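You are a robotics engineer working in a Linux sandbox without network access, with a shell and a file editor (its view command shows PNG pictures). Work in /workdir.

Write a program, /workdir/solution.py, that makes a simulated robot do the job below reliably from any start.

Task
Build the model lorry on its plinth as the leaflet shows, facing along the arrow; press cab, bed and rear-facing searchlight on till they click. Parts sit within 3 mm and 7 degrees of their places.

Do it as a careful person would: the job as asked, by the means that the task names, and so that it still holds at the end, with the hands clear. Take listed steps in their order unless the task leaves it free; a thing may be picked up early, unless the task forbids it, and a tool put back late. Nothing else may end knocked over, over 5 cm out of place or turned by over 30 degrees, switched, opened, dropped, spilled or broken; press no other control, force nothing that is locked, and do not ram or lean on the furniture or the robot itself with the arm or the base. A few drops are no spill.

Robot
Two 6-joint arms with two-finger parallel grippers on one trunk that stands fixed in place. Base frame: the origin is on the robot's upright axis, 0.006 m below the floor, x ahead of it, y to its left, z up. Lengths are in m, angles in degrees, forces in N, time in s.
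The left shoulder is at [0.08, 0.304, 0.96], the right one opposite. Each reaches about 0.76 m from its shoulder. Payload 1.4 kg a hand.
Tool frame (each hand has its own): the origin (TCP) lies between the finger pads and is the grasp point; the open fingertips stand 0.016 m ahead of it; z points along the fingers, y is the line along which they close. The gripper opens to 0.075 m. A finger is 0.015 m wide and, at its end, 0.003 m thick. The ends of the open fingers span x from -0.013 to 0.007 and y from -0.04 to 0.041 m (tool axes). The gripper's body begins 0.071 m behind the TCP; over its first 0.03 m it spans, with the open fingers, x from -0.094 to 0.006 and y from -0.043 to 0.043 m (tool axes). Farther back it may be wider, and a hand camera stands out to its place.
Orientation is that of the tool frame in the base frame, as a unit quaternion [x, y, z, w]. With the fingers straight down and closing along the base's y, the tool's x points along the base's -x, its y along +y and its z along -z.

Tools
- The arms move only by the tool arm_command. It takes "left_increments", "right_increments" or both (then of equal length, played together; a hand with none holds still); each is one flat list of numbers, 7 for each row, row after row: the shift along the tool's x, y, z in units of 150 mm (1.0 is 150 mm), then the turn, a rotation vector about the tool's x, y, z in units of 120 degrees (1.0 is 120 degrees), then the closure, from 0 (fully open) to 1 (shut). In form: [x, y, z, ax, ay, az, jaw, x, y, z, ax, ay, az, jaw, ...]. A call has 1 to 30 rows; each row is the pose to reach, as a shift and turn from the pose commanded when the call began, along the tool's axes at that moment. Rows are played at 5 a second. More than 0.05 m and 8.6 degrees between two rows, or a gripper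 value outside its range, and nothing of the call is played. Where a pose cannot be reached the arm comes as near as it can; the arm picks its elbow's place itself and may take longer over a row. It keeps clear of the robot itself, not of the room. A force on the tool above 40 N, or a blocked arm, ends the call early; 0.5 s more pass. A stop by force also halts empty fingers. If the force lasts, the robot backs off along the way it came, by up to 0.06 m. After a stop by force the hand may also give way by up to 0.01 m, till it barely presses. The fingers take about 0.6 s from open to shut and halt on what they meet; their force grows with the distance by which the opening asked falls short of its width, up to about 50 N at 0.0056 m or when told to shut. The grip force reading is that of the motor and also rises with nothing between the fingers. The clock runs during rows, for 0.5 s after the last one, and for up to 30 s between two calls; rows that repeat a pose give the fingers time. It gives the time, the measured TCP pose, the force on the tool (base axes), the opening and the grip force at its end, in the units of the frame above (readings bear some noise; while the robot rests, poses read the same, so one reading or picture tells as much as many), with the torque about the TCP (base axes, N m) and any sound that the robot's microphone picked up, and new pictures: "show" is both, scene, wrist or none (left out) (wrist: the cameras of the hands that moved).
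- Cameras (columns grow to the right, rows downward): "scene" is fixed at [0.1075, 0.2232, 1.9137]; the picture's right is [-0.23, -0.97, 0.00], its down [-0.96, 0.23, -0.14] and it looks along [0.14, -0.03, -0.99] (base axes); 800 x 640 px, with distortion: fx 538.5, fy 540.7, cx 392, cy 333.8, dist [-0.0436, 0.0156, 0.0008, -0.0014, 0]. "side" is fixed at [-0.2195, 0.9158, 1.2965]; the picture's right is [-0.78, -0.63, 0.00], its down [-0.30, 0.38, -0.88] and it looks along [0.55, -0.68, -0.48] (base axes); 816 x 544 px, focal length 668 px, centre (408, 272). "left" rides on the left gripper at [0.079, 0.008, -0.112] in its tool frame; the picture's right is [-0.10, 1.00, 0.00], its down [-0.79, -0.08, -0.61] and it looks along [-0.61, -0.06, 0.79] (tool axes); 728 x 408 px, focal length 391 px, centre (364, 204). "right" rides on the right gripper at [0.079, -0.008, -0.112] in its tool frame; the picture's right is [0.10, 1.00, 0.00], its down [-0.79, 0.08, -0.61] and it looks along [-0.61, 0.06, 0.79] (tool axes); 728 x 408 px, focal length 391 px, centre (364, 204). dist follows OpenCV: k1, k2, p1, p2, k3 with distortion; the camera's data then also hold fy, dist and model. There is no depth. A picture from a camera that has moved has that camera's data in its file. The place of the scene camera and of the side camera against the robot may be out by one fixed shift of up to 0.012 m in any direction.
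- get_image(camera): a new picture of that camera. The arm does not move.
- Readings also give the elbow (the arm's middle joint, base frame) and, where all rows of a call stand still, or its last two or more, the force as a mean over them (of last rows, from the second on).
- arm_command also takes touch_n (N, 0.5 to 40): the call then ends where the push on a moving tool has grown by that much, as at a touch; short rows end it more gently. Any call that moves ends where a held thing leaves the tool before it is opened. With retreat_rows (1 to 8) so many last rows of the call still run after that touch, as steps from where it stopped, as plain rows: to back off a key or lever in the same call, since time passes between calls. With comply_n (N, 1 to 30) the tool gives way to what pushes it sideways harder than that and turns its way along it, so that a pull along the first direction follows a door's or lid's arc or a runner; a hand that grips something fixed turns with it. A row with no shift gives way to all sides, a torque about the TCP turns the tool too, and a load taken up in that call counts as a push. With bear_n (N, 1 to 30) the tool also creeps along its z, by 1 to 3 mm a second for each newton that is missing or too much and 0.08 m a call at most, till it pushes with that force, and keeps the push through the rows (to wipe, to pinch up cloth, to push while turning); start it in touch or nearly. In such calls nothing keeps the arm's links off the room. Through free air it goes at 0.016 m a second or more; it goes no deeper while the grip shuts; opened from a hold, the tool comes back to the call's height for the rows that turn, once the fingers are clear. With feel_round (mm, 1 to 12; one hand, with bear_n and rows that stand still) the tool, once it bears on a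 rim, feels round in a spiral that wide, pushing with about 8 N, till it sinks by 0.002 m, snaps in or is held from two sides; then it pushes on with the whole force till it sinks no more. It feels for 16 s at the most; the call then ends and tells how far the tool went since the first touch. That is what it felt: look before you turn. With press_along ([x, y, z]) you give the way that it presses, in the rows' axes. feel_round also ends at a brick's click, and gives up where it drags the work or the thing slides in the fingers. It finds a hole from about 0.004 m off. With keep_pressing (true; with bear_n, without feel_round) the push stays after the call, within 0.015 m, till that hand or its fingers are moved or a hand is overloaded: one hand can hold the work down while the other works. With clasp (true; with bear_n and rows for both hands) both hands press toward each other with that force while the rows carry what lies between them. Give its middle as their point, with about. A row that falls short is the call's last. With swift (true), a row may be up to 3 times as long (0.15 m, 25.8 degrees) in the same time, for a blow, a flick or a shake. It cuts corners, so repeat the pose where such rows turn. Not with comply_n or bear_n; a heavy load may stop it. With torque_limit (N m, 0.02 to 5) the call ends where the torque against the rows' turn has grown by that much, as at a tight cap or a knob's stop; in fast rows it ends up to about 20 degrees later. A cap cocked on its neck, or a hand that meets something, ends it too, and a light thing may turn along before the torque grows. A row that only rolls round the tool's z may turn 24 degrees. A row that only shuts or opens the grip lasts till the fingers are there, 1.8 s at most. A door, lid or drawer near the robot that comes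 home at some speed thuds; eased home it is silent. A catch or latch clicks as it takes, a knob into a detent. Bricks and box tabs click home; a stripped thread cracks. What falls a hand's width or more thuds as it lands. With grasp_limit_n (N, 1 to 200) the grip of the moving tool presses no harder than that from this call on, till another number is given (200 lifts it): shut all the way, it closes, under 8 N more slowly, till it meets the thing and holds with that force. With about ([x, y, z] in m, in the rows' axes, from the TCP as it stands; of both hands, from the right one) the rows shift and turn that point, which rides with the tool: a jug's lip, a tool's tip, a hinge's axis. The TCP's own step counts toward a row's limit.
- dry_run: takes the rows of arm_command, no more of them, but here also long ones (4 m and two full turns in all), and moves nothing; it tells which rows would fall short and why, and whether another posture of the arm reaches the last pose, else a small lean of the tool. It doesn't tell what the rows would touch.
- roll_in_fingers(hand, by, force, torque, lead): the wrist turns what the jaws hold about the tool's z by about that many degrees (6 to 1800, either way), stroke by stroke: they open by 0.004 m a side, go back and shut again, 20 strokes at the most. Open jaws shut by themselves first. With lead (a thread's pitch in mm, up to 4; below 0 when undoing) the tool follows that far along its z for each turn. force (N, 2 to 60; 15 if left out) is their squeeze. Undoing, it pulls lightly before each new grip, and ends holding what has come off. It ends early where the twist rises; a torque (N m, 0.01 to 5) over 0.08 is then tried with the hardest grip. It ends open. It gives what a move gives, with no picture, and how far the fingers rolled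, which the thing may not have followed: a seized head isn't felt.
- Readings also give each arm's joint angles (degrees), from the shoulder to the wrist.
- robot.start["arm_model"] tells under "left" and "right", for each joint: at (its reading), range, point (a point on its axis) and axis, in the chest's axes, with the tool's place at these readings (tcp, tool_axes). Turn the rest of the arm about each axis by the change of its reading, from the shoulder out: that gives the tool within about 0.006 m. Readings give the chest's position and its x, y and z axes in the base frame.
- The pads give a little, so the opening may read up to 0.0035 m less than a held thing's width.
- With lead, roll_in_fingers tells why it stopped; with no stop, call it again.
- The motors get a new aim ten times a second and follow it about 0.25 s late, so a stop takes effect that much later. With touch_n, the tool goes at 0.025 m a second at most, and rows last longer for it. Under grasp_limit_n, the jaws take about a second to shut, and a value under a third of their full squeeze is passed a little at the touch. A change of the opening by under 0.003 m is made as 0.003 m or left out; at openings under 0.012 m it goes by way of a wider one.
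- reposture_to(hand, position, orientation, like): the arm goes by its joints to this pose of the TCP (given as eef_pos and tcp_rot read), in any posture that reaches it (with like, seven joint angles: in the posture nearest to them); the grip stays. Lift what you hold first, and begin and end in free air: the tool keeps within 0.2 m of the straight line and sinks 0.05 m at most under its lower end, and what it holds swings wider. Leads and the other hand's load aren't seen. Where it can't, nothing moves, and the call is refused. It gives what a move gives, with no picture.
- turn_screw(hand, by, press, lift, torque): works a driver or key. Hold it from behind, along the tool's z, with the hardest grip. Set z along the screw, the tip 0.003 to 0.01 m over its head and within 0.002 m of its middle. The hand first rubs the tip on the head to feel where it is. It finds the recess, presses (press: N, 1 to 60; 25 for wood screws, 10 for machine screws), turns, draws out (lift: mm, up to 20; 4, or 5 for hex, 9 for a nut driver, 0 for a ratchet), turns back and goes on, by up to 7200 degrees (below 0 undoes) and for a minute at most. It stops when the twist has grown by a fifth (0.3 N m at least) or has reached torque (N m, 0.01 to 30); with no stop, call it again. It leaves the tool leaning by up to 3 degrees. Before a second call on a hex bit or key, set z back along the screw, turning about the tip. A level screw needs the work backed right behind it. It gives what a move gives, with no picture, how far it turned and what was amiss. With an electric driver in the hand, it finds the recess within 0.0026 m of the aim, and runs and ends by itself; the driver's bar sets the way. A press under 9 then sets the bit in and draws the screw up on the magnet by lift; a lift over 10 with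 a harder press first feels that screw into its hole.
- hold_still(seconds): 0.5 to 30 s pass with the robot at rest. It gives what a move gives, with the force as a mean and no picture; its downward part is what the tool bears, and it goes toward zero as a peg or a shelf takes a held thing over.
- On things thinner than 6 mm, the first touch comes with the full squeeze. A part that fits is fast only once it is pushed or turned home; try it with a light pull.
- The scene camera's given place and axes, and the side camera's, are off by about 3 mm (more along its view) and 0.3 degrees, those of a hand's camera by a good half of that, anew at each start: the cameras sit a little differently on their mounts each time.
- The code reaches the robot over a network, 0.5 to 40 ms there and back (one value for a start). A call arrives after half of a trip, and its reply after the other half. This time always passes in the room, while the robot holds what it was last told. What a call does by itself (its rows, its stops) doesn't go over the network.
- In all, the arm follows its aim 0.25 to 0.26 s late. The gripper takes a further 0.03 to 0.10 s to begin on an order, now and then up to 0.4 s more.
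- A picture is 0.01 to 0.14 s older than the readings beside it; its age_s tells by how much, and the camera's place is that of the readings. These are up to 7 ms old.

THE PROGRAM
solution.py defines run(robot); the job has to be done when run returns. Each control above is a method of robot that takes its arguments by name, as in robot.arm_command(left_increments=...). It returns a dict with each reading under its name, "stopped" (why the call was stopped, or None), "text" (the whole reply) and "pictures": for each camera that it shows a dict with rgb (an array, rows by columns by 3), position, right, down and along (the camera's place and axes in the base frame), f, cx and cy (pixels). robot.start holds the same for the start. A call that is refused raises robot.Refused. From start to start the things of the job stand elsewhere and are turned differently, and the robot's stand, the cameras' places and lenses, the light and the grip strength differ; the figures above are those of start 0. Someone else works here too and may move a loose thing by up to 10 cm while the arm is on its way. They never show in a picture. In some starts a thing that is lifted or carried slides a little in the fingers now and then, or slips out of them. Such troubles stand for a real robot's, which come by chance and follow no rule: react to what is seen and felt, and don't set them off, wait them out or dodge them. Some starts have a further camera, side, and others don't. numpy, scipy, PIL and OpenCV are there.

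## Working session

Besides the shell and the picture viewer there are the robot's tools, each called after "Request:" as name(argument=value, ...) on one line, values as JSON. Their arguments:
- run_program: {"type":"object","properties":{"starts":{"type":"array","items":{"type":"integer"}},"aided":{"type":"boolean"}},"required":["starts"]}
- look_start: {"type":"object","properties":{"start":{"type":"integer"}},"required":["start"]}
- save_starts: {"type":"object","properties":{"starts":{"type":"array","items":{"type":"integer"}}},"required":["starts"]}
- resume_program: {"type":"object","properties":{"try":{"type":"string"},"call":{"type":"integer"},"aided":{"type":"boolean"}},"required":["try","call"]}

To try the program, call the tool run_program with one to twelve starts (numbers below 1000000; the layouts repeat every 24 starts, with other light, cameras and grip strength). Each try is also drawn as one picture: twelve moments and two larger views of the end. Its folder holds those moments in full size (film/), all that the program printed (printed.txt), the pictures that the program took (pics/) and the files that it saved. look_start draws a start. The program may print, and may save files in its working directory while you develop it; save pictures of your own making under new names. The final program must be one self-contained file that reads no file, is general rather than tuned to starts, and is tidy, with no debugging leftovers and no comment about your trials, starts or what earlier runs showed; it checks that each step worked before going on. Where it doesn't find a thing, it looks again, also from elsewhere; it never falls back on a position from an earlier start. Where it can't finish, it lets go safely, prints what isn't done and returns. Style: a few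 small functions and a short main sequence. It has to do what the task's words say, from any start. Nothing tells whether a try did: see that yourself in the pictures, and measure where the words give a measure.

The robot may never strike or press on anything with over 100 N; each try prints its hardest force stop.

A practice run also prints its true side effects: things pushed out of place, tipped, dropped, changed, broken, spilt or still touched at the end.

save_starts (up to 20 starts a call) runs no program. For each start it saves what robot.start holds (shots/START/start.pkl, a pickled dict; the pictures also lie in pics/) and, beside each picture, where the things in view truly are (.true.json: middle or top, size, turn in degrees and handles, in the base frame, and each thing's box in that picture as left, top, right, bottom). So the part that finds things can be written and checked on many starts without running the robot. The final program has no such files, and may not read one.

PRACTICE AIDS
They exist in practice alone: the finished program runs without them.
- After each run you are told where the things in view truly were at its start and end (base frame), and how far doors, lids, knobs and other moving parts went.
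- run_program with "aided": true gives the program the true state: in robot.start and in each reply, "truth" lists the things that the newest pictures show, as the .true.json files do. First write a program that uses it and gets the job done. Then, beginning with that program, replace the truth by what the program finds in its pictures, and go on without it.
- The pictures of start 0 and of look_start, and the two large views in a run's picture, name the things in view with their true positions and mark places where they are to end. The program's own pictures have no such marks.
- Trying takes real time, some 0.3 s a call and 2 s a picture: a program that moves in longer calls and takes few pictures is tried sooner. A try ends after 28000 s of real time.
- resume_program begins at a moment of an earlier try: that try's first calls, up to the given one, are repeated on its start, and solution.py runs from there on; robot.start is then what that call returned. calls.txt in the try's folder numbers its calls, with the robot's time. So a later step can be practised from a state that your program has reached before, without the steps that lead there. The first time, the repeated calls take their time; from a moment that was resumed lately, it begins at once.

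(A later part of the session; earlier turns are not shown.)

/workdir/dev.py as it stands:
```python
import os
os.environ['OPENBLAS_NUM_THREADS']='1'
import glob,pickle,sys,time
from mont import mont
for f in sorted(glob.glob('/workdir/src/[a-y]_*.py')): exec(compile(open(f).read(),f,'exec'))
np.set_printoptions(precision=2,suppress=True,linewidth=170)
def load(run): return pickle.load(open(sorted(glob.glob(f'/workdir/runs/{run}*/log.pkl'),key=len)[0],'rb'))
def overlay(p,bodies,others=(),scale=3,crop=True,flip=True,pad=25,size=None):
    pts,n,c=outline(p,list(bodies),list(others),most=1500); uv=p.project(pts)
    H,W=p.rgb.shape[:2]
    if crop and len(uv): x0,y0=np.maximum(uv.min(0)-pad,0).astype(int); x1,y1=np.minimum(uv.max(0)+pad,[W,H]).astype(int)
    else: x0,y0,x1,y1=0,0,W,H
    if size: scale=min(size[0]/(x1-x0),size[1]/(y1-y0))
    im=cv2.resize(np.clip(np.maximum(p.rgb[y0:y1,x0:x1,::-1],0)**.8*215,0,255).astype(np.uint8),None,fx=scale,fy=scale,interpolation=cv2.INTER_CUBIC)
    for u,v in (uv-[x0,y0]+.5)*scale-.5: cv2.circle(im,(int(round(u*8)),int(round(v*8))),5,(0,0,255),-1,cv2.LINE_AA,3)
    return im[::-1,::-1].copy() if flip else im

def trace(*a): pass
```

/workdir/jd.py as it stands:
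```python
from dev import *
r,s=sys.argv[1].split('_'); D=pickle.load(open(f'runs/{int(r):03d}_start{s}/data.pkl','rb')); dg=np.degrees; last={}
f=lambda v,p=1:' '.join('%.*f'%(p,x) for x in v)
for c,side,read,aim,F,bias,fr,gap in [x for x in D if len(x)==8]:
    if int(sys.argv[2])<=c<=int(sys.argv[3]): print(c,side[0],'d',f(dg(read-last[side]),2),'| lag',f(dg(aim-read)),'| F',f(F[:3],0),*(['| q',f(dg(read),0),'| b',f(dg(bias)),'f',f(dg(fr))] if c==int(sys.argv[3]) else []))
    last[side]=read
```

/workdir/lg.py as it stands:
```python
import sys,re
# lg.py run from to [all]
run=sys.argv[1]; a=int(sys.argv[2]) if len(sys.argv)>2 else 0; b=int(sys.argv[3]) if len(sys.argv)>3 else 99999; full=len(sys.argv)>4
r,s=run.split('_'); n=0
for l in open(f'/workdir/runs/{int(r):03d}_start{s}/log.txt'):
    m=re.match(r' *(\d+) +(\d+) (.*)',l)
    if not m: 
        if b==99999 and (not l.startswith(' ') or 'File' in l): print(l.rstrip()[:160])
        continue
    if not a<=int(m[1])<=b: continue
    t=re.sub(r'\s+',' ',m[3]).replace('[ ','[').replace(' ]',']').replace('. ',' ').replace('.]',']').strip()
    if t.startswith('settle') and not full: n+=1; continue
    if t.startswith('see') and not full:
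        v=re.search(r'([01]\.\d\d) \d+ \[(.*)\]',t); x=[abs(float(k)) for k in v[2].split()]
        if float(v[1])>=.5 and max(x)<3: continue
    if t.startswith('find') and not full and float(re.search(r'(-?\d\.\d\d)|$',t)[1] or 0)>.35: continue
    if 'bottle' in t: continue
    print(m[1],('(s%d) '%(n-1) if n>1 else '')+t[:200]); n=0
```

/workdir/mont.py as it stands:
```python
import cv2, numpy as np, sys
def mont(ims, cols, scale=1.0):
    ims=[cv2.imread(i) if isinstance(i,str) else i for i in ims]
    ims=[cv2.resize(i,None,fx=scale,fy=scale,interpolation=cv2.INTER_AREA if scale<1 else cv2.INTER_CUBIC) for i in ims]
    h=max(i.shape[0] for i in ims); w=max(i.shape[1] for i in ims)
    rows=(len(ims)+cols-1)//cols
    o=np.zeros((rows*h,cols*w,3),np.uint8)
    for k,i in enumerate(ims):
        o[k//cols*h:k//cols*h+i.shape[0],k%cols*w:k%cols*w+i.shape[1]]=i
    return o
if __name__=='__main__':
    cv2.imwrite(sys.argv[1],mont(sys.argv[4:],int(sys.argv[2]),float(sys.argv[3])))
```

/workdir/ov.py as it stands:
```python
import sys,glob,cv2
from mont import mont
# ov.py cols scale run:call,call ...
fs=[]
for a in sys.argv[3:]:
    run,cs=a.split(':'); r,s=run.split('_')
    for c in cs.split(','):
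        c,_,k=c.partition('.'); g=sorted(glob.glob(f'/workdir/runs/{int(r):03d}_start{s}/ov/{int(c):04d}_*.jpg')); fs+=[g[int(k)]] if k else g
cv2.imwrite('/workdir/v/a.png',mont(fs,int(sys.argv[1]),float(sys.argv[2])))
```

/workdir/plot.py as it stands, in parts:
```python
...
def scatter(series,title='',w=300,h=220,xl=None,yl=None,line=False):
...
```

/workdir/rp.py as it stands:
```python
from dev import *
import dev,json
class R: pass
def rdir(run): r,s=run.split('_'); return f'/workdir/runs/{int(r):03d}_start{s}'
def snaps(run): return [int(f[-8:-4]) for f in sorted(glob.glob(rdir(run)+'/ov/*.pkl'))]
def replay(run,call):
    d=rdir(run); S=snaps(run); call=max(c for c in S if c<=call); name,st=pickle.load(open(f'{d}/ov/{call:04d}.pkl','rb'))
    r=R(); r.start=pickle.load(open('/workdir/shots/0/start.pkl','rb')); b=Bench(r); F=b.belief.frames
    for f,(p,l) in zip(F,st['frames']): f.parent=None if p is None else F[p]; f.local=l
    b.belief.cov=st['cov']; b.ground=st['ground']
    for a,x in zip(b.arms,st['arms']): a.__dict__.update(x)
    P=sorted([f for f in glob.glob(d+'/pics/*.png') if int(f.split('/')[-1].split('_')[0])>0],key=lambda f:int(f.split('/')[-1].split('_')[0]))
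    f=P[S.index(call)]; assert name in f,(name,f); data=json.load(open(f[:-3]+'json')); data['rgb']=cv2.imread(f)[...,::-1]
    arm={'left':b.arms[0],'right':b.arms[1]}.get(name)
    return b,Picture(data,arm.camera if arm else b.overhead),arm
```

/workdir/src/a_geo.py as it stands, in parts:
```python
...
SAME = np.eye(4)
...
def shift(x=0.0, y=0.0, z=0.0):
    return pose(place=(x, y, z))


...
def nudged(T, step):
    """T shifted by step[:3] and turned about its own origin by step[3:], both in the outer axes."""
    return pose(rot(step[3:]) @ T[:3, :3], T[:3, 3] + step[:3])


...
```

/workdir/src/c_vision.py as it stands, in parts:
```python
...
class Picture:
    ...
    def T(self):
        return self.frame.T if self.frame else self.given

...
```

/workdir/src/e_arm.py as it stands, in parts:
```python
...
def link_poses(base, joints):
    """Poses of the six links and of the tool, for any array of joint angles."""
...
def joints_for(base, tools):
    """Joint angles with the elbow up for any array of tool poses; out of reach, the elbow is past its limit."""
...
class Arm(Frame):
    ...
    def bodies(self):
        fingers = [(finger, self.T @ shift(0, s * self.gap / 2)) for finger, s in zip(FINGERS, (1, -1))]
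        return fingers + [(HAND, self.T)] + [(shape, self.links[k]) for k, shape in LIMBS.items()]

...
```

```bash
cd /workdir && cat > sm.py <<'E'
import sys,re,glob
for f in sorted(glob.glob(f'/workdir/runs/{int(sys.argv[1]):03d}_start*/log.txt'),key=lambda f:int(f.split('start')[1].split('/')[0])):
    o=[];n=0
    for l in open(f):
        w=l.split()
        if ' LOWERED' in l: n=int(re.search(r' (\d) \[',l)[1])
        elif ' PLACED' in l: o.append('%s%s%s'%(w[3][:3],w[0],'(%d)'%n if n else '')); n=0
        elif 'heard:' in l: o.append({'snap':'+'}.get(w[-1],w[-1].upper()+w[0]))
        elif 'TROUBLE' in l: o.append('T'+w[0])
        elif 'END' in l: o.append('END %s %ss cpu%s'%(w[0],w[1],w[-1]))
    print(f.split('start')[1].split('/')[0]+':',' '.join(o).replace('+ ','+'))
E
python3 lg.py 14_0 0 2 all | cut -c1-110 | grep -E "search|bottle"; python3 lg.py 14_0 3 743 | grep -E "search|gone" | head -5;  python3 ov.py 5 .8 14_0:744,747,257 14_1:282,301 14_9:248 14_8:514
```

```text
3 find s searchlight 0.30 0.13 0.13 [568.3 -269 757] [-1 0 0.1]
260 gone bonnet
```

View /workdir/v/a.png

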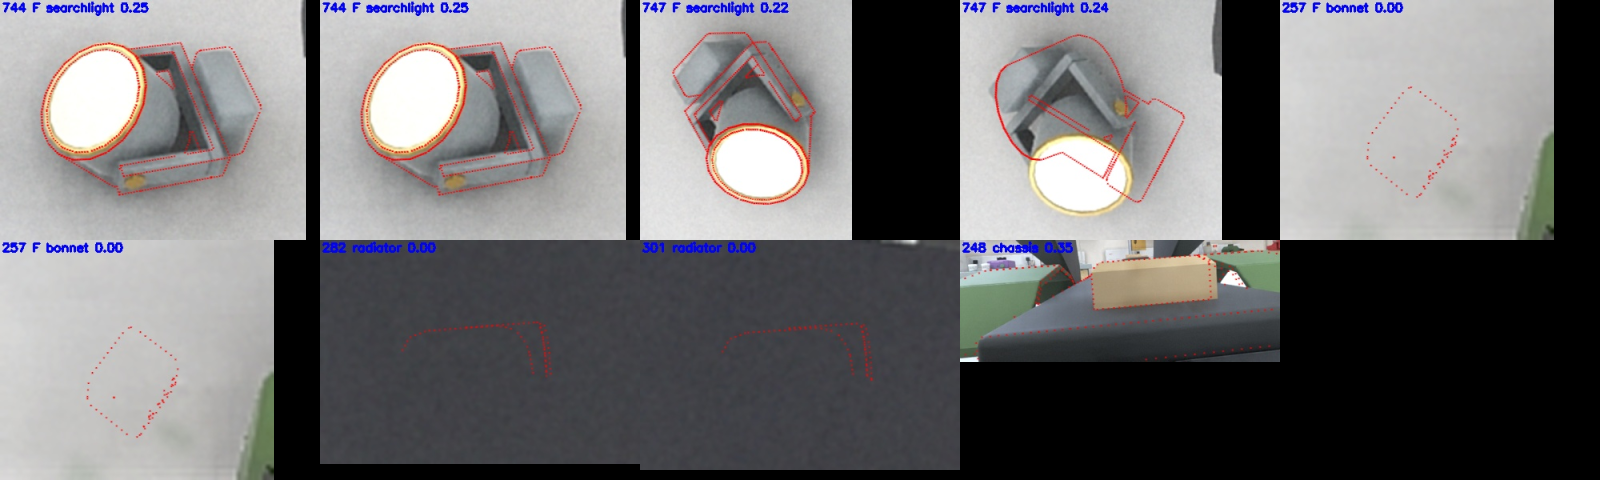

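```bash
cd /workdir && cat > fp.py <<'E'
from rp import *
# fp.py cols scale run:calls   full pictures with the believed outlines (suffix n: none)
ims=[]
for a in sys.argv[3:]:
  run,cs=a.split(':')
  for c in cs.split(','):
    b,p,arm=replay(run,int(c.rstrip('n'))); B=[(t.shape,t.T) for t in b.things if t.parent and t.name!='leaflet']; O=b.bodies(b.things)
    if c.endswith('n'): B=[(B[0][0],shift(0,0,-5000))]
    im=overlay(p,B,O,scale=float(sys.argv[2]),crop=False,flip=bool(arm) and p.T[2,1]>0); cv2.putText(im,'%s %s %s'%(run,c,arm.side if arm else ''),(2,14),0,.5,(255,0,0),2); ims.append(im)
cv2.imwrite('v/a.png',mont(ims,int(sys.argv[1])))
E
python3 fp.py 2 1 14_1:276,282 14_9:248 14_8:514; python3 lg.py 14_1 268 283 all | cut -c1-120; python3 lg.py 14_9 204 262 | cut -c1-120
```

```text
273 find r radiator 0.45 0.44 0.21 [215.1 -33.9 739.4] [-0 -0 1]
273 see r radiator 0.73 497 [0.1 -0 0.3 0.1 0.3 0.1]
273 PLAN radiator 14.3 [('l', 14.8, 0), ('l', 62.2, 0)]
279 see l radiator 0.62 303 [0.2 -2.1 -0.2 -0.2 0.4 0.4]
279 settle [-0.2 -0.3 -0.1 0.1 0 -0.1]
280 see l radiator 0.63 305 [0.1 -0 -0.1 -0 0.1 0.1]
281 settle [-0.2 -0.4 -0.6 0.1 -0 -0.1]
282 see l radiator 0.00 80 [-0 -0 -0 0 -0 -0]
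282 TROUBLE the radiator is not where it was
211 PLAN chassis 19.2 [('l', 50, 0), ('l', 50, 50)]
221 (s4) gripped 49.3 50 [-0.5 0.4 -0.7 0.4 -0.8 -0.6]
228 hover [-0.1 0.2 3.6 0.3 -0.3 -0.2]
229 sunk [-1.3 -0.3 0.8 0.1 0 -0.2]
230 LOWERED chassis 0 [-1.3 -0.3 0.8 0.1 -0 -0.2]
240 PLAN chassis 10.6 [('l', 50, 50)]
248 (s2) see l chassis 0.35 276 [0.3 -0.2 0.3 -0 -0.1 0]
248 TROUBLE the chassis is not where it was
256 PLAN chassis 10.6 [('l', 50, 50)]
```

View /workdir/v/a.png

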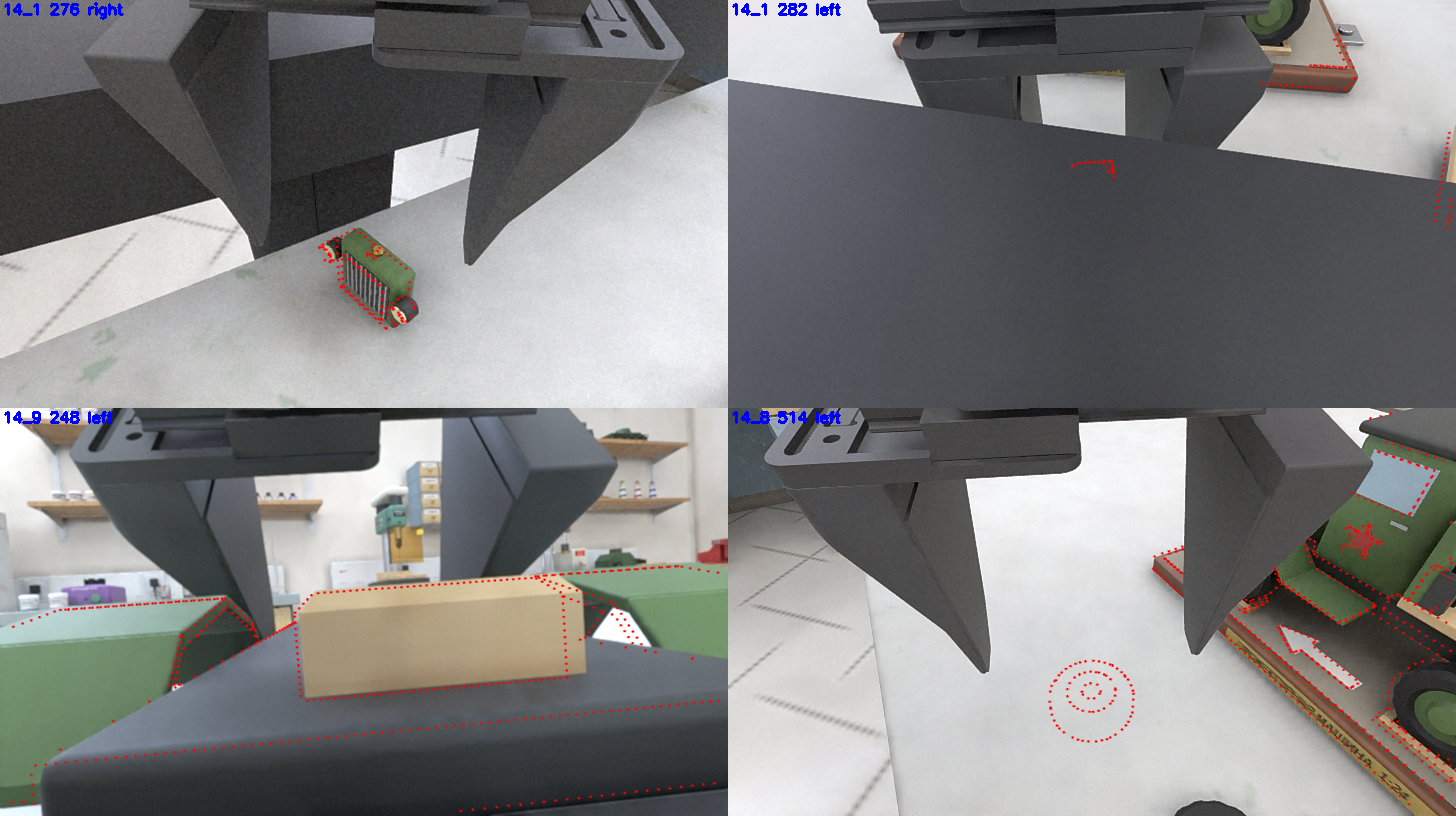

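```bash
cd /workdir && python3 lg.py 14_2 587 720 | cut -c1-110 | head -60; echo; python3 lg.py 14_14 560 660 | cut -c1-110 | head -40
```

```text
594 PLAN side board 16.9 [('r', 5, 40)]
606 (s5) gripped 4.0 5 [-0.5 -0.1 -0.1 0 0.1 0]
617 doubted
617 see l side board 0.78 198 [5.7 1.3 -2.9 -0.1 -2.3 -0.6]
642 (s24) see r side board 0.48 264 [-4.1 -0.6 2 0.1 -1.1 0.2]
669 (s24) see r side board 0.45 255 [-0.2 -0 0.2 0 0.1 -0.2]
670 doubted
719 (s47) hover [0.7 -0.5 18.1 1.3 0.7 0.2]
720 sunk [1.2 -0.6 16.2 1.2 0 0.2]

566 PLAN side board 18.0 [('l', 5, 40)]
590 (s16) gripped 4.0 5 [0.7 0.7 1.5 0.3 0.3 -0.4]
596 doubted
596 see l side board 0.71 156 [1.1 -6.2 0.4 -2.9 -0.3 1]
596 see l bed 0.77 372 [-0.5 -3.5 0.3 -0 0.2 -0.3]
597 doubted
597 see r side board 0.76 214 [1.1 6.3 -0.4 3.3 -2.6 1]
607 (s5) doubted
607 see r side board 0.69 242 [1.5 0.1 -0.3 1.1 -4.6 0.5]
618 (s10) see l side board 0.36 121 [-0.3 -0.2 0.2 -0.1 0.1 -0.2]
625 (s5) see l side board 0.35 123 [-0.1 0 -0.1 -0.2 0.1 -0.1]
626 hover [-0.4 -0.5 18.7 -0.9 -0.2 -0.1]
627 sunk [-0.3 0.7 14.2 -0.3 -0.3 -0.1]
628 shaken [-0.3 0.2 13.9 -0 -0.2 0.1]
629 see l side board 0.42 101 [0.1 0.1 -0.1 -0.2 0 -0.1]
630 LOWERED side board 0 [-0.1 0.2 14.4 -0.3 -0.1 0.1]
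632 see l side board 0.32 130 [0 0.1 -0.2 -0.2 0 0.1]
637 (s3) see l side board 0.34 122 [0.3 0.2 -0.4 -0.1 0.1 0.1]
642 (s3) see l side board 0.34 123 [0.3 0.2 -0.4 -0.1 0.1 0.1]
645 (s1) see l side board 0.34 123 [0.4 0.2 -0.5 -0.2 0.1 0.2]
646 hover [-0.5 -1.3 19.4 -0.7 -0.1 -0.2]
647 sunk [-0.3 -0.2 14.7 -0.1 -0.2 -0.2]
648 shaken [-1 -0.7 14.3 0.1 -0.1 0]
649 see l side board 0.41 105 [0.5 0.3 -0.6 -0.2 0.1 0.1]
650 LOWERED side board 1 [-0.5 -0.7 14.7 0.1 -0 0.2]
652 see l side board 0.33 126 [0.4 0.3 -0.6 -0.3 0.1 0.2]
656 (s2) see l side board 0.35 123 [0.5 0.3 -0.6 -0.2 0.1 0.2]
660 (s2) see l side board 0.34 125 [0.6 0.3 -0.7 -0.1 0.2 0.2]
```

```bash
cd /workdir && python3 fp.py 2 1.2 14_14:618,619 14_2:669,670
```

```text
(no output)
```

View /workdir/v/a.png

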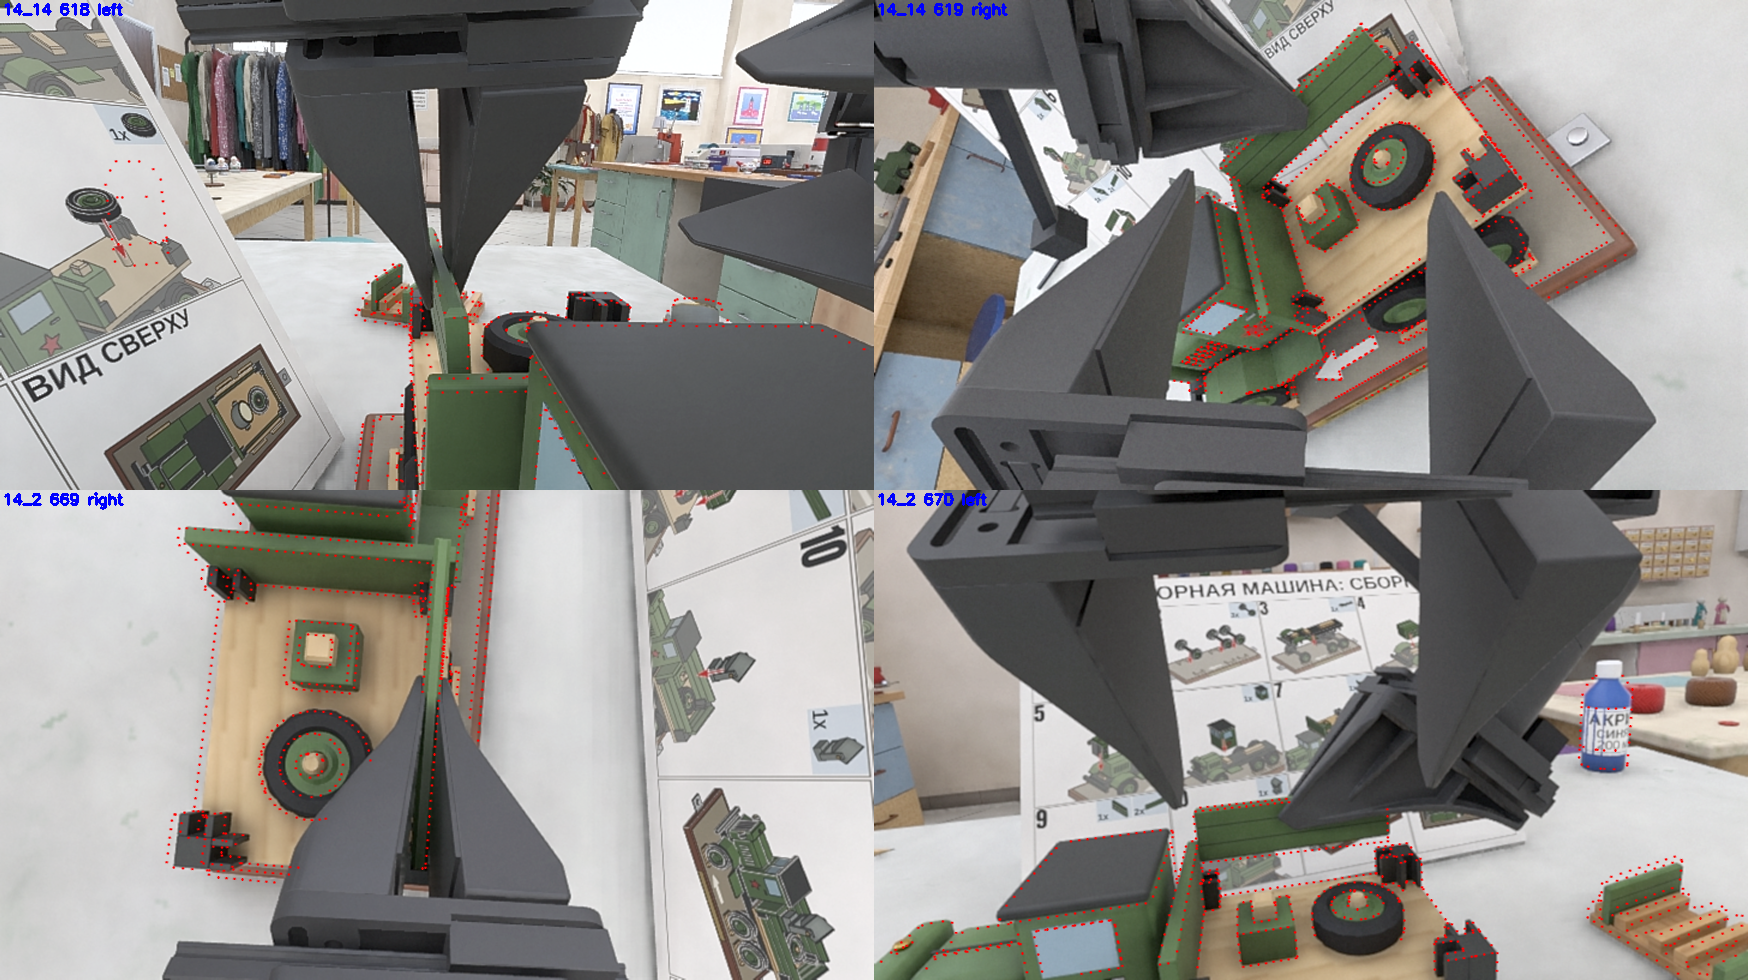

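```bash
cd /workdir && python3 lg.py 14_2 607 630 all| cut -c1-110; python3 jd.py 14_2 619 630
```

```text
608 see r side board 0.81 254 [0.1 0.3 0.1 -0.2 0.4 0.1]
613 see r side board 0.82 132 [-0.1 -0.1 0.2 0.3 -0.1 -0]
613 see r bed 0.68 696 [2 0.7 -0.8 -0.1 -0.1 -0]
614 see l bed 0.79 538 [0.1 -0.2 -0.7 -0 0.3 -0.1]
614 see l side board 0.58 218 [-0 0.5 0.9 -0.4 -0.1 0]
616 see r side board 0.83 147 [-0 -0.1 0.2 0.1 -0 -0]
616 see r bed 0.71 694 [-1.6 1.3 0.7 -0 -0.2 0.2]
617 see l bed 0.80 522 [0.1 0.2 -0.7 0.1 0.2 -0.1]
617 doubted
617 see l side board 0.78 198 [5.7 1.3 -2.9 -0.1 -2.3 -0.6]
617 settle [-3.9 -10.6 -4.9 -1.2 1.2 -0.5]
618 settle [-3 -9.8 -5 -1.2 1.1 -0.5]
619 settle [-2 -9.4 -4.9 -1.2 1.1 -0.4]
620 settle [-2.5 -9.6 -4.8 -1.3 1 -0.4]
621 settle [-2.4 -9.6 -4.8 -1.3 1 -0.4]
622 settle [-2 -10.6 -4.7 -1.4 1 -0.5]
623 settle [-2.2 -10.6 -4.7 -1.4 1 -0.4]
624 settle [-2.1 -10.7 -4.8 -1.4 1 -0.4]
625 settle [1.3 -8.7 -4.9 -1.1 0.6 -0.4]
626 settle [0.9 -10.9 -4.8 -1.1 0.4 -0.5]
627 settle [1.2 -10.4 -4.7 -1 0.4 -0.5]
628 settle [1.7 -10 -4.8 -1 0.4 -0.5]
629 settle [1.1 -10.2 -4.9 -1 0.4 -0.5]
630 settle [0.5 -6.3 -4.8 -0.6 0.5 -0.3]
619 r d -0.01 -0.25 0.56 -0.33 -0.13 -0.03 | lag 0.1 -0.0 1.3 0.2 1.6 0.0 | F 5 1 2
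620 r d -0.04 0.17 -0.17 -0.00 -0.18 0.02 | lag 0.1 -0.5 2.0 -0.1 1.8 0.0 | F -2 -0 1
621 r d 0.01 -0.11 0.20 -0.10 -0.00 0.01 | lag 0.0 -0.2 1.7 -0.0 1.6 0.0 | F 2 1 1
622 r d -0.00 -0.05 0.26 -0.22 -0.19 0.00 | lag 0.1 -0.2 1.6 0.1 1.8 0.0 | F 2 1 2
623 r d -0.02 0.00 -0.00 0.10 -0.02 -0.03 | lag 0.1 0.3 0.5 1.1 1.8 0.1 | F 2 0 1
624 r d 0.08 0.32 -0.66 0.44 0.02 0.03 | lag -0.0 -0.0 1.2 0.6 1.8 -0.0 | F -5 -1 0
625 r d 0.01 0.50 -1.31 1.49 0.36 0.01 | lag 0.0 -0.1 1.8 -0.3 1.5 0.0 | F -7 -2 2
626 r d -0.04 0.79 -1.70 1.21 0.01 -0.03 | lag 0.1 -0.3 2.2 -0.6 1.5 0.0 | F -5 -1 1
627 r d 0.05 -0.08 0.11 0.01 0.09 0.02 | lag -0.0 -0.1 1.5 -0.2 1.8 -0.0 | F -3 -1 1
628 r d -0.02 -0.06 0.11 -0.02 0.01 -0.01 | lag 0.1 -0.1 1.4 -0.2 1.8 0.0 | F -1 -1 1
629 r d -0.05 0.11 -0.28 0.12 0.04 0.01 | lag 0.1 -0.3 2.0 -0.6 1.7 0.0 | F -9 -1 1
630 r d -0.03 -0.04 -0.42 0.58 0.77 -0.02 | lag 0.1 -0.1 2.0 -0.9 1.0 0.0 | F -10 -2 1 | q 15 73 29 72 -38 104 | b 0.0 -0.2 0.5 -0.3 -0.1 0.0 f 0.4 1.6 1.0 1.0 0.9 0.7
```

```bash
cd /workdir && cat plot.py | head -20; cat > an8.py <<'E'
from dev import *
R=[]
for f in glob.glob('runs/01[34]_start*/data.pkl'):
    for c,side,read,aim,F,bias,fr,gap in [x for x in pickle.load(open(f,'rb')) if len(x)==8]:
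        if np.abs(aim-read).max()>1e-4: R.append(np.degrees(np.r_[read,aim]))
R=np.array(R); lag=R[:,6:]-R[:,:6]
for a in list(range(14,40,2))+[40,50,70]:
    k=(R[:,8]>=a)&(R[:,8]<a+2)
    if k.any(): print(a,k.sum(),np.median(lag[k],0).round(1),np.percentile(np.abs(lag[k]),75,axis=0).round(1))
E
python3 an8.py
```

```text
import cv2,numpy as np
COL=[(200,0,0),(0,0,220),(0,150,0),(160,0,160),(0,140,200),(90,90,90)]
def scatter(series,title='',w=300,h=220,xl=None,yl=None,line=False):
    im=np.full((h,w,3),255,np.uint8)
    xs=np.concatenate([s[0] for s in series]);ys=np.concatenate([s[1] for s in series])
    xl=xl or (xs.min(),xs.max()+1e-9); yl=yl or (ys.min(),ys.max()+1e-9)
    f=lambda x,y:(int(30+(x-xl[0])/(xl[1]-xl[0])*(w-40)),int(h-18-(y-yl[0])/(yl[1]-yl[0])*(h-34)))
    def ticks(l):
        s=10**np.floor(np.log10((l[1]-l[0])/2)); s*=[k for k in (1,2,5,10) if (l[1]-l[0])/s/k<8][0]
        return np.arange(np.ceil(l[0]/s),np.floor(l[1]/s)+1)*s
    for t in ticks(xl): cv2.line(im,f(t,yl[0]),f(t,yl[1]),(225,)*3); cv2.putText(im,'%.3g'%t,(f(t,0)[0]-10,h-4),0,.35,(0,0,0))
    for t in ticks(yl): cv2.line(im,f(xl[0],t),f(xl[1],t),(225,)*3); cv2.putText(im,'%.3g'%t,(0,f(0,t)[1]+4),0,.35,(0,0,0))
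    for (x,y),c in zip(series,COL*5):
        P=[f(a,b) for a,b in zip(x,y)]
        for p in P: cv2.circle(im,p,2,c,-1)
        if line: cv2.polylines(im,[np.array(P)],False,c)
    cv2.putText(im,title,(35,12),0,.45,(0,0,0)); return im
14 45 [ 0.2 -0.1 -2.5  0.3 -0.6 -0.1] [0.3 0.7 3.6 1.6 0.8 0.2]
16 38 [ 0.2  0.2 -2.2  0.4 -0.1 -0. ] [0.4 1.  3.9 1.5 0.7 0.2]
18 38 [ 0.2 -0.2  0.4 -0.5  0.3 -0.1] [0.6 1.2 2.5 1.8 0.8 0.3]
20 99 [ 0.2 -1.1  3.2 -1.6  0.2  0. ] [0.4 1.8 4.3 2.6 0.7 0.2]
22 85 [ 0.3 -0.9  2.9 -1.7  0.2  0.1] [0.6 2.3 5.3 3.  0.9 0.3]
24 62 [ 0.3 -1.   3.  -1.8  0.1  0. ] [1.8 2.7 4.9 3.  1.  0.3]
26 54 [ 0.4 -0.8  1.9 -0.7  0.6  0.1] [2.  2.4 3.8 2.8 2.4 0.3]
28 78 [ 0.3 -0.3  0.8 -0.3  0.1 -0. ] [0.9 1.4 3.  2.2 0.6 0.3]
30 54 [ 0.2 -0.8  2.2 -1.   0.3  0. ] [0.4 1.4 2.9 1.4 0.9 0.2]
32 63 [ 0.1 -0.6  1.3 -0.7  0.3  0.1] [0.4 1.1 3.2 1.6 0.9 0.3]
34 87 [ 0.  -0.5  0.7 -0.5  0.  -0. ] [0.2 1.3 3.  0.8 1.6 0.2]
36 69 [ 0.2 -0.4 -0.5 -0.  -0.1  0.1] [0.3 1.  2.7 0.7 2.6 0.2]
38 132 [ 0.1  0.  -0.5  0.  -0.1  0.1] [0.2 0.7 1.2 0.6 0.6 0.2]
40 74 [ 0.  -0.2 -0.3 -0.2  0.1 -0. ] [0.1 0.7 0.8 0.5 0.6 0.1]
50 103 [-0.  -0.3 -0.2 -0.  -0.  -0. ] [0.1 0.6 0.5 0.4 0.3 0.1]
70 153 [-0.  -0.2 -0.1  0.   0.   0. ] [0.1 0.6 0.4 0.4 0.3 0.2]
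```

```bash
cd /workdir && cat > an9.py <<'E'
from dev import *
from plot import scatter
from scipy.optimize import least_squares
ims=[]
for f in sorted(glob.glob('runs/014_start*/data.pkl')):
  D=[x for x in pickle.load(open(f,'rb')) if len(x)==8]
  for sd,s in (('left',1),('right',-1)):
    base=np.array([60,300*s,960.]); R=np.array([np.r_[x[2],x[3],x[0]] for x in D if x[1]==sd and 1e-4<np.abs(x[3]-x[2]).max() and np.abs(x[4][:3]).max()<25 and x[0]<900])
    read,aim=R[:,:6],R[:,6:12]; A=link_poses(base,aim)[-1]; C=A[0,:3,3]
    def res(p): return np.degrees(joints_for(base,shift(*C)@nudged(SAME,p[:6]*[1,1,1,.01,.01,.01])@shift(*-C)@A)-read)-p[6:]
    r=least_squares(lambda p:np.r_[res(p).ravel(),p[:6]*.3,p[6:]*[10,1,1,3,10,10]],np.zeros(12),loss='soft_l1',f_scale=.4)
    k=np.degrees(aim[:,2])<36
    print(f[14:16],sd,len(R),r.x[:3].round(1),(r.x[3:6]*.573).round(2),r.x[6:].round(2),k.sum(),*([np.median(np.abs(res(0*r.x)[k,2])).round(2),np.median(np.abs(res(r.x)[k,2])).round(2)] if k.any() else []))
    if k.sum()>25: ims+=[scatter([(np.degrees(aim[:,2]),res(0*r.x)[:,2]),(np.degrees(aim[:,2]),res(r.x)[:,2])],f[14:16]+sd,xl=(12,60),yl=(-6,6),w=400,h=300)]
cv2.imwrite('v/a.png',mont(ims,4))
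E
python3 an9.py
```

```text
0/ left 288 [-0.2  0.3  1.1] [0.09 0.15 0.02] [-0.   -0.01 -0.13  0.07 -0.01 -0.01] 0
0/ right 226 [ 0.3 -0.3  1.9] [-0.25  0.17  0.04] [-0.    0.09 -0.13 -0.08 -0.01 -0.02] 0
1/ left 255 [-0.3 -0.3  0.2] [0.1  0.16 0.05] [-0.    0.03 -0.13 -0.01  0.05 -0.  ] 1 3.21 2.88
1/ right 372 [-1.1  0.1 -1.3] [-0.17  0.04 -0.16] [ 0.    0.07  0.16 -0.39 -0.14  0.07] 3 1.98 0.85
14 left 315 [-0.2  0.2  0.2] [ 0.08  0.16 -0.02] [-0.   -0.   -0.1  -0.07 -0.01  0.01] 0
14 right 144 [0.1 0.2 0.2] [-0.03  0.04  0.02] [-0.    0.05 -0.16 -0.1  -0.01 -0.01] 0
19 left 97 [0.1 0.1 0.2] [ 0.04  0.19 -0.03] [ 0.    0.14 -0.08 -0.21  0.01 -0.01] 0
19 right 504 [-0.   0.6  0.8] [-0.14  0.2  -0.02] [ 0.   -0.08 -0.2  -0.05  0.    0.01] 0
2/ left 177 [ 0.2 -0.   0.5] [-0.01  0.16 -0.04] [ 0.   -0.01 -0.16 -0.04  0.    0.01] 0
2/ right 482 [ 1.4 -1.1 -3.9] [-0.06  0.06  0.04] [-0.    0.41  0.48 -0.78  0.08 -0.12] 256 2.55 1.09
5/ left 149 [0.1 0.4 0.5] [ 0.12  0.17 -0.  ] [ 0.    0.04 -0.1  -0.22 -0.02 -0.02] 0
5/ right 391 [-0.1  0.6  0.2] [-0.12  0.04 -0.05] [ 0.   -0.08 -0.11 -0.09 -0.13 -0.03] 0
8/ left 228 [-0.   0.4  0.2] [ 0.11  0.21 -0.03] [ 0.    0.07 -0.05 -0.14 -0.02  0.01] 0
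8/ right 362 [0.1 0.2 1. ] [-0.07  0.08  0.  ] [-0.   -0.15 -0.27 -0.06  0.01  0.01] 2 0.9 0.99
9/ left 285 [-0.2  0.   1.3] [0.2  0.21 0.02] [-0.   -0.02 -0.06 -0.25  0.04  0.02] 1 0.14 0.15
9/ right 186 [-0.2  0.5  0.8] [-0.1  0.1  0. ] [ 0.   -0.02 -0.19  0.    0.02 -0.  ] 1 0.61 0.52
```

```bash
cd /workdir && sed -i "s#runs/014_start\*#runs/01[1-4]_start*#; s#f\[14:16\]#f[6:16]#g; s#^    print(#    if k.sum()>8: print(#; s#k.sum()>25#k.sum()>8#; s#    read,aim=#    if len(R)<30: continue\n    read,aim=#" an9.py && python3 an9.py
```

```text
11_start0/ left 181 [-0.1  0.5  0.5] [ 0.03  0.14 -0.03] [ 0.    0.01 -0.08 -0.1  -0.04  0.02] 25 1.08 0.52
11_start2/ left 87 [0.5 0.1 1. ] [-0.03  0.25 -0.06] [ 0.    0.23 -0.23  0.   -0.03  0.02] 29 0.5 0.55
13_start2/ right 324 [0.1 0.5 1.4] [-0.17  0.24  0.05] [-0.    0.01 -0.14 -0.11 -0.03  0.01] 99 0.38 0.46
14_start2/ right 482 [ 1.4 -1.1 -3.9] [-0.06  0.06  0.04] [-0.    0.41  0.48 -0.78  0.08 -0.12] 256 2.55 1.09
```

View /workdir/v/a.png

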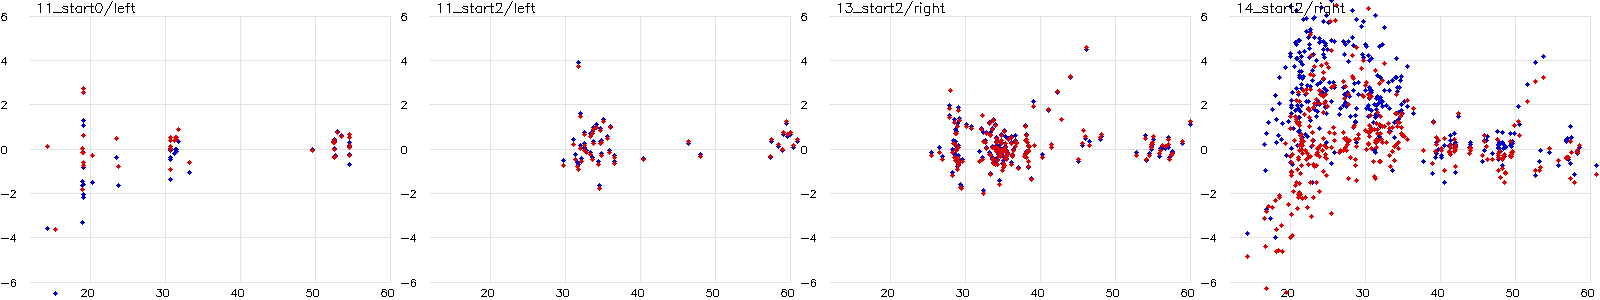

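```bash
cd /workdir && cat > ins.py <<'E'
import sys,re,glob
for f in sorted(glob.glob(f'/workdir/runs/{int(sys.argv[1]):03d}_start*/log.txt'),key=lambda f:int(f.split('start')[1].split('/')[0])):
    o=[];n=0;k=0
    for l in open(f):
        w=l.split()
        if len(w)<3: continue
        if w[2]=='gripped': n=0
        if w[2]=='settle': n+=1
        if w[2] in('sunk','shaken','bore','LOWERED','PLACED'):
            v=[float(x) for x in re.findall(r'\[([^\[\]]*)\]',l)[-1].split()]; o.append(w[2][:2]+' '+' '.join('%g'%x for x in (v if w[2] in('sunk','LOWERED','PLACED') else v[:3])))
            if w[2] in ('LOWERED','PLACED'):
                if re.search(sys.argv[2],l) and k<int(sys.argv[3]): print(f.split('start')[1].split('/')[0],w[0],'s%d'%n,' | '.join(o)); k+=1
                o=[];n=0
E
python3 ins.py 14 board 8; python3 ins.py 14 search 8
```

```text
0 522 s3 su 0 0.2 -0.3 0.4 0.6 -0.9 | LO -0 0.2 -0.1 0.6 0.9 -0.9
0 584 s19 su 0.3 0.2 14.6 0.2 0.2 0.1 | sh 0.5 -0 14.3 | LO 0.1 -0.9 14.7 0 0.2 -0.3
0 612 s18 su -0.4 -0.9 14.1 0 -0.1 0.2 | sh 0.2 -0.6 8.8 | bo -0.6 -1 -0.8 | LO -0.6 -0.1 -1.4 -1.5 0.2 -0.6
0 619 s0 PL -0.6 0 -1.8 0.1 0.2 -0.4
0 673 s18 su -0.9 0.6 12.6 0.3 0 -0.1 | bo -0.6 1.2 -0.7 | LO -0.3 -0.7 -0.8 1.8 -0.2 -0.3
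0 680 s0 PL -1.2 -0.4 0.4 1.3 -0.6 -0.2
0 729 s7 su -0.4 0.5 12.2 0.7 0.4 0.1 | bo -0.7 -0.9 -0.7 | LO -0.3 -1 -1 -1.4 0.2 -0.3
0 736 s0 PL -0.3 -0.6 -1.3 -1 1.2 -0.1
1 706 s53 su 0 0.2 15.2 0.2 0 0 | sh -0.1 0.1 15 | LO -0 2.2 17.3 4.8 -1.5 1.5
1 777 s61 su -1.7 1.6 14.9 -0.6 -0.2 -0 | sh -3.4 1.5 14.2 | LO 0.1 3.7 15 -1.8 0.5 1.9
1 834 s48 su 0.8 0.8 15.7 -0.9 -0.5 -0 | sh 0.3 0.8 15.6 | LO 0.7 0.9 15.7 -0.8 -0.2 0.4
1 883 s39 su 0.1 -0.4 14.6 -0.6 -0.7 0 | sh -0.3 -0.2 6.1 | bo -0.4 -4.4 -2.2 | LO 2.7 -0.7 0.9 -3 -0.9 1.4
2 725 s98 su 1.2 -0.6 16.2 1.2 0 0.2 | sh 8 2 11.6 | bo -2.7 -10.1 11.6 | bo 0.4 -12 9.9 | LO -0.7 -12.7 9.5 -3.8 -0.9 0.1
2 794 s57 su -0.3 -0.8 15.6 1 -0.6 0.1 | sh 1.7 -1.4 7.8 | bo -1.7 -3.1 3.3 | bo 1 -2.1 3.6 | LO 0.7 -0.3 2.7 -2.9 1.3 0
2 882 s77 su 2.3 -3 9.7 0.6 0.2 -0 | bo -2.5 -3.7 6.7 | bo 1.7 -5.4 6.7 | LO 0.9 -1 7.5 -3.4 0.9 -0
2 971 s79 su -1.2 -3.7 16.8 0.2 -3.8 -0.4 | sh 0.3 -4.6 18.1 | LO -1.1 -0.6 17.3 -3.1 -6.3 0.4
2 1078 s95 su 0.5 -0.2 18.3 0.4 -1.3 -0 | sh -0.1 -2.5 16.4 | LO -1.1 -2.5 14.6 -4 -4.2 0.4
2 1191 s100 su 0.3 2.7 14.1 -1.2 -0.8 -0.1 | sh 1.9 3.8 15.8 | LO 0.3 -0.8 16 -1.6 -2.1 0.9
2 1303 s100 su 21.7 21.6 -8.9 3.3 0.2 2.5 | LO 21.7 21.6 -8.9 3.3 0.2 2.5
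5 607 s35 su 0.1 0.9 10.1 1.6 0.4 0.3 | bo -0.9 0.3 -1.1 | LO -1 0.2 -1.2 -0.3 -0.1 -0.2
5 614 s0 PL -0.8 -0 -1.6 -0.2 -0.3 -0.2
5 673 s23 su -0.5 0.9 10.7 0.6 0.7 0.1 | bo 0.6 2.8 -1.8 | LO 0.1 -0.3 -1.7 3.4 0.1 -0.1
5 680 s0 PL 0.2 -0.2 -0.6 1.7 -0.2 0.3
5 725 s10 su 0.1 1 12 -0.2 -0.4 0.5 | bo -0 0.3 -0.2 | LO 0.5 0.4 -0.1 0.1 -0 -0.4
5 732 s0 PL 0.2 0.7 -0.6 0.1 -0.1 -0.7
8 622 s21 su -0.5 0 12.9 1 -0.5 0 | sh 0.1 -0.5 6.3 | bo -0.8 -0.6 0.1 | LO 0.2 0.5 -0.4 -0.3 -0.4 -0.3
8 629 s0 PL -0.6 0.3 -1.1 -0.2 -0.6 -0.2
8 683 s19 su -0.5 -0.3 14 0.8 0 -0.2 | sh -0.7 0.7 5.4 | bo -0.4 -0.2 -0.1 | LO -0.3 -0.4 0.2 -0 -0.2 -0.1
8 690 s0 PL -0.4 -0.6 -0.1 0.2 0.1 -0
8 753 s20 su -0.3 -0 14.4 0.2 -0.7 -0.1 | sh -0.7 1.2 7.8 | bo -0.8 -0.8 0.7 | LO 0.5 -0.4 -0.2 -0.6 0.4 -0.4
8 760 s0 PL 0.2 -0.2 -0.9 0.7 -0.5 -0.5
14 630 s24 su -0.3 0.7 14.2 -0.3 -0.3 -0.1 | sh -0.3 0.2 13.9 | LO -0.1 0.2 14.4 -0.3 -0.1 0.1
14 650 s11 su -0.3 -0.2 14.7 -0.1 -0.2 -0.2 | sh -1 -0.7 14.3 | LO -0.5 -0.7 14.7 0.1 -0 0.2
14 665 s7 su -0.3 0.7 14.5 0.5 -0.1 0 | sh -0.8 0.2 14.1 | LO -0.2 0.1 14.8 0.6 0 0.3
14 677 s5 su -0.7 -0.1 14.9 0.4 0.1 -0.1 | sh -1.1 -0.6 14.5 | LO -0.8 -0.7 14.9 0.7 0 0.4
14 688 s4 su 0.2 0.4 14.8 0.4 -0.4 -0.3 | sh -0.7 -0 14.4 | LO -0.4 -0.5 15 0.7 0.1 0.1
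14 703 s7 su -0.2 0.4 15.3 0.5 -0.6 0.1 | sh -1.8 0.7 14.7 | LO -0.9 0.2 15.2 0.7 0 0.1
14 714 s4 su -0.6 -0.2 15.1 0.4 0.3 0 | sh -0.8 -0.2 14.7 | LO -0.8 -0.6 15.2 0.6 0.2 0.2
19 586 s18 su -0.3 0.6 12.7 1.2 -0.5 -0.1 | bo -1.1 0.3 -0.7 | LO -0.4 0.6 -1.3 -0.3 0.2 -0
19 593 s0 PL -0.6 0.6 -1.4 -0.5 0.2 -0.1
19 658 s29 su -0 0.2 15.6 1.1 -0.5 -0.1 | sh -0.3 0.5 6.6 | bo -0.8 0.4 -0.4 | LO 0 0.1 -0.6 -0.7 0.1 -0.1
19 665 s0 PL -0 -0.3 -1.3 -0.9 0.6 -0.1
19 706 s5 su -0.3 -0.1 15.2 0.2 -0.4 -0.1 | sh 0.4 0.9 7 | bo -0.6 0.5 0.2 | LO 0.2 0.7 -0.3 -0.6 0.5 -0.4
19 713 s0 PL 0.2 0.9 -0.7 0.1 0.3 -0.7
5 770 s4 su -0.2 0.5 6.1 0.9 -0.3 -0.1 | sh 2 1.7 5.2 | bo -0 0.3 4.3 | bo -0.1 0.4 2.5 | LO -0.9 -0.1 3.8 0.7 -0.5 -0.1
5 798 s17 su -0.5 -0.1 7.7 0.3 0.3 0 | sh 0.6 0.8 5.4 | bo 0.9 0.3 2.3 | bo 0.5 0.3 2.3 | LO -0.6 -0.1 2.8 -0.2 -0.4 0.2
5 810 s0 PL -0.9 0.3 -0.5 0.1 0.2 -0
8 802 s6 su -0.1 -0.4 7.9 -0.2 0.8 0.3 | sh 0.6 0.4 6.6 | LO 0.3 0.2 6.6 -0.7 -0.2 0.8
8 817 s8 su 0.2 -0.5 8.3 0.5 0.3 -0.3 | sh 1.4 -0 7.5 | LO 0 0.4 7.3 -0.1 -0.2 0.1
8 847 s21 su 0.8 0.7 7.8 0.1 -0.1 -0.5 | sh 1.5 0.4 6.6 | LO 1.2 0.1 6.8 -0.5 -0 0.1
8 872 s14 su 0.2 0.1 8 0.3 0.5 0.5 | sh 1.2 0.1 6.4 | bo 1.7 -0.4 3.6 | bo -0.1 -1 -0.1 | LO -0.3 -0.6 -0.4 0.2 0.4 -0.1
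8 880 s0 PL -0.3 0.2 0.4 0.6 0.9 -0.5
19 757 s7 su 0.5 0 7.7 0.1 0.1 -0.2 | sh 3 0.5 6.9 | LO -0.1 0.2 7 0.5 -1.1 -0.2
19 771 s6 su -0.1 -0.4 7.9 0.8 0.7 -0.7 | sh 1.7 0.3 6.9 | LO -0.2 0.3 6.9 1.2 -0.1 -0.7
19 784 s4 su 0.7 0.8 7.5 1.1 0.2 -0.2 | sh 2.8 1.3 6.4 | bo 0.4 0.4 5.7 | bo 0.1 -0 4.5 | LO -0.5 -0.1 4.8 0.9 0.3 0.1
19 860 s66 su -0.1 0.6 8 0.1 -0.1 0 | sh 3.5 1.5 8.2 | LO 3.4 1.1 8.5 0.4 -1.7 0.3
19 872 s5 su 0.4 -0.1 8.2 0.7 0.2 -0.1 | sh 2.7 0.6 6.8 | LO 1.6 1.1 7.2 1.1 -0.4 -0
19 885 s6 su 0.6 0.2 7.4 0.6 -0.2 -0.1 | sh 1.6 0.4 7 | LO 0.1 0.2 7.1 0.9 -0.8 -0.1
19 903 s8 su -0.2 -0.3 7.6 0.8 0.9 -0.7 | sh 1.8 1 6 | bo 1.3 0.5 4 | bo -0.4 -0.5 4.1 | LO -0.7 -0.2 4.7 0.7 -0.5 -0.3
19 914 s3 su -0.3 0.9 -4.9 -0.1 1.1 0.1 | LO -0.2 0.9 -4.7 -0.1 0.8 0.1
```

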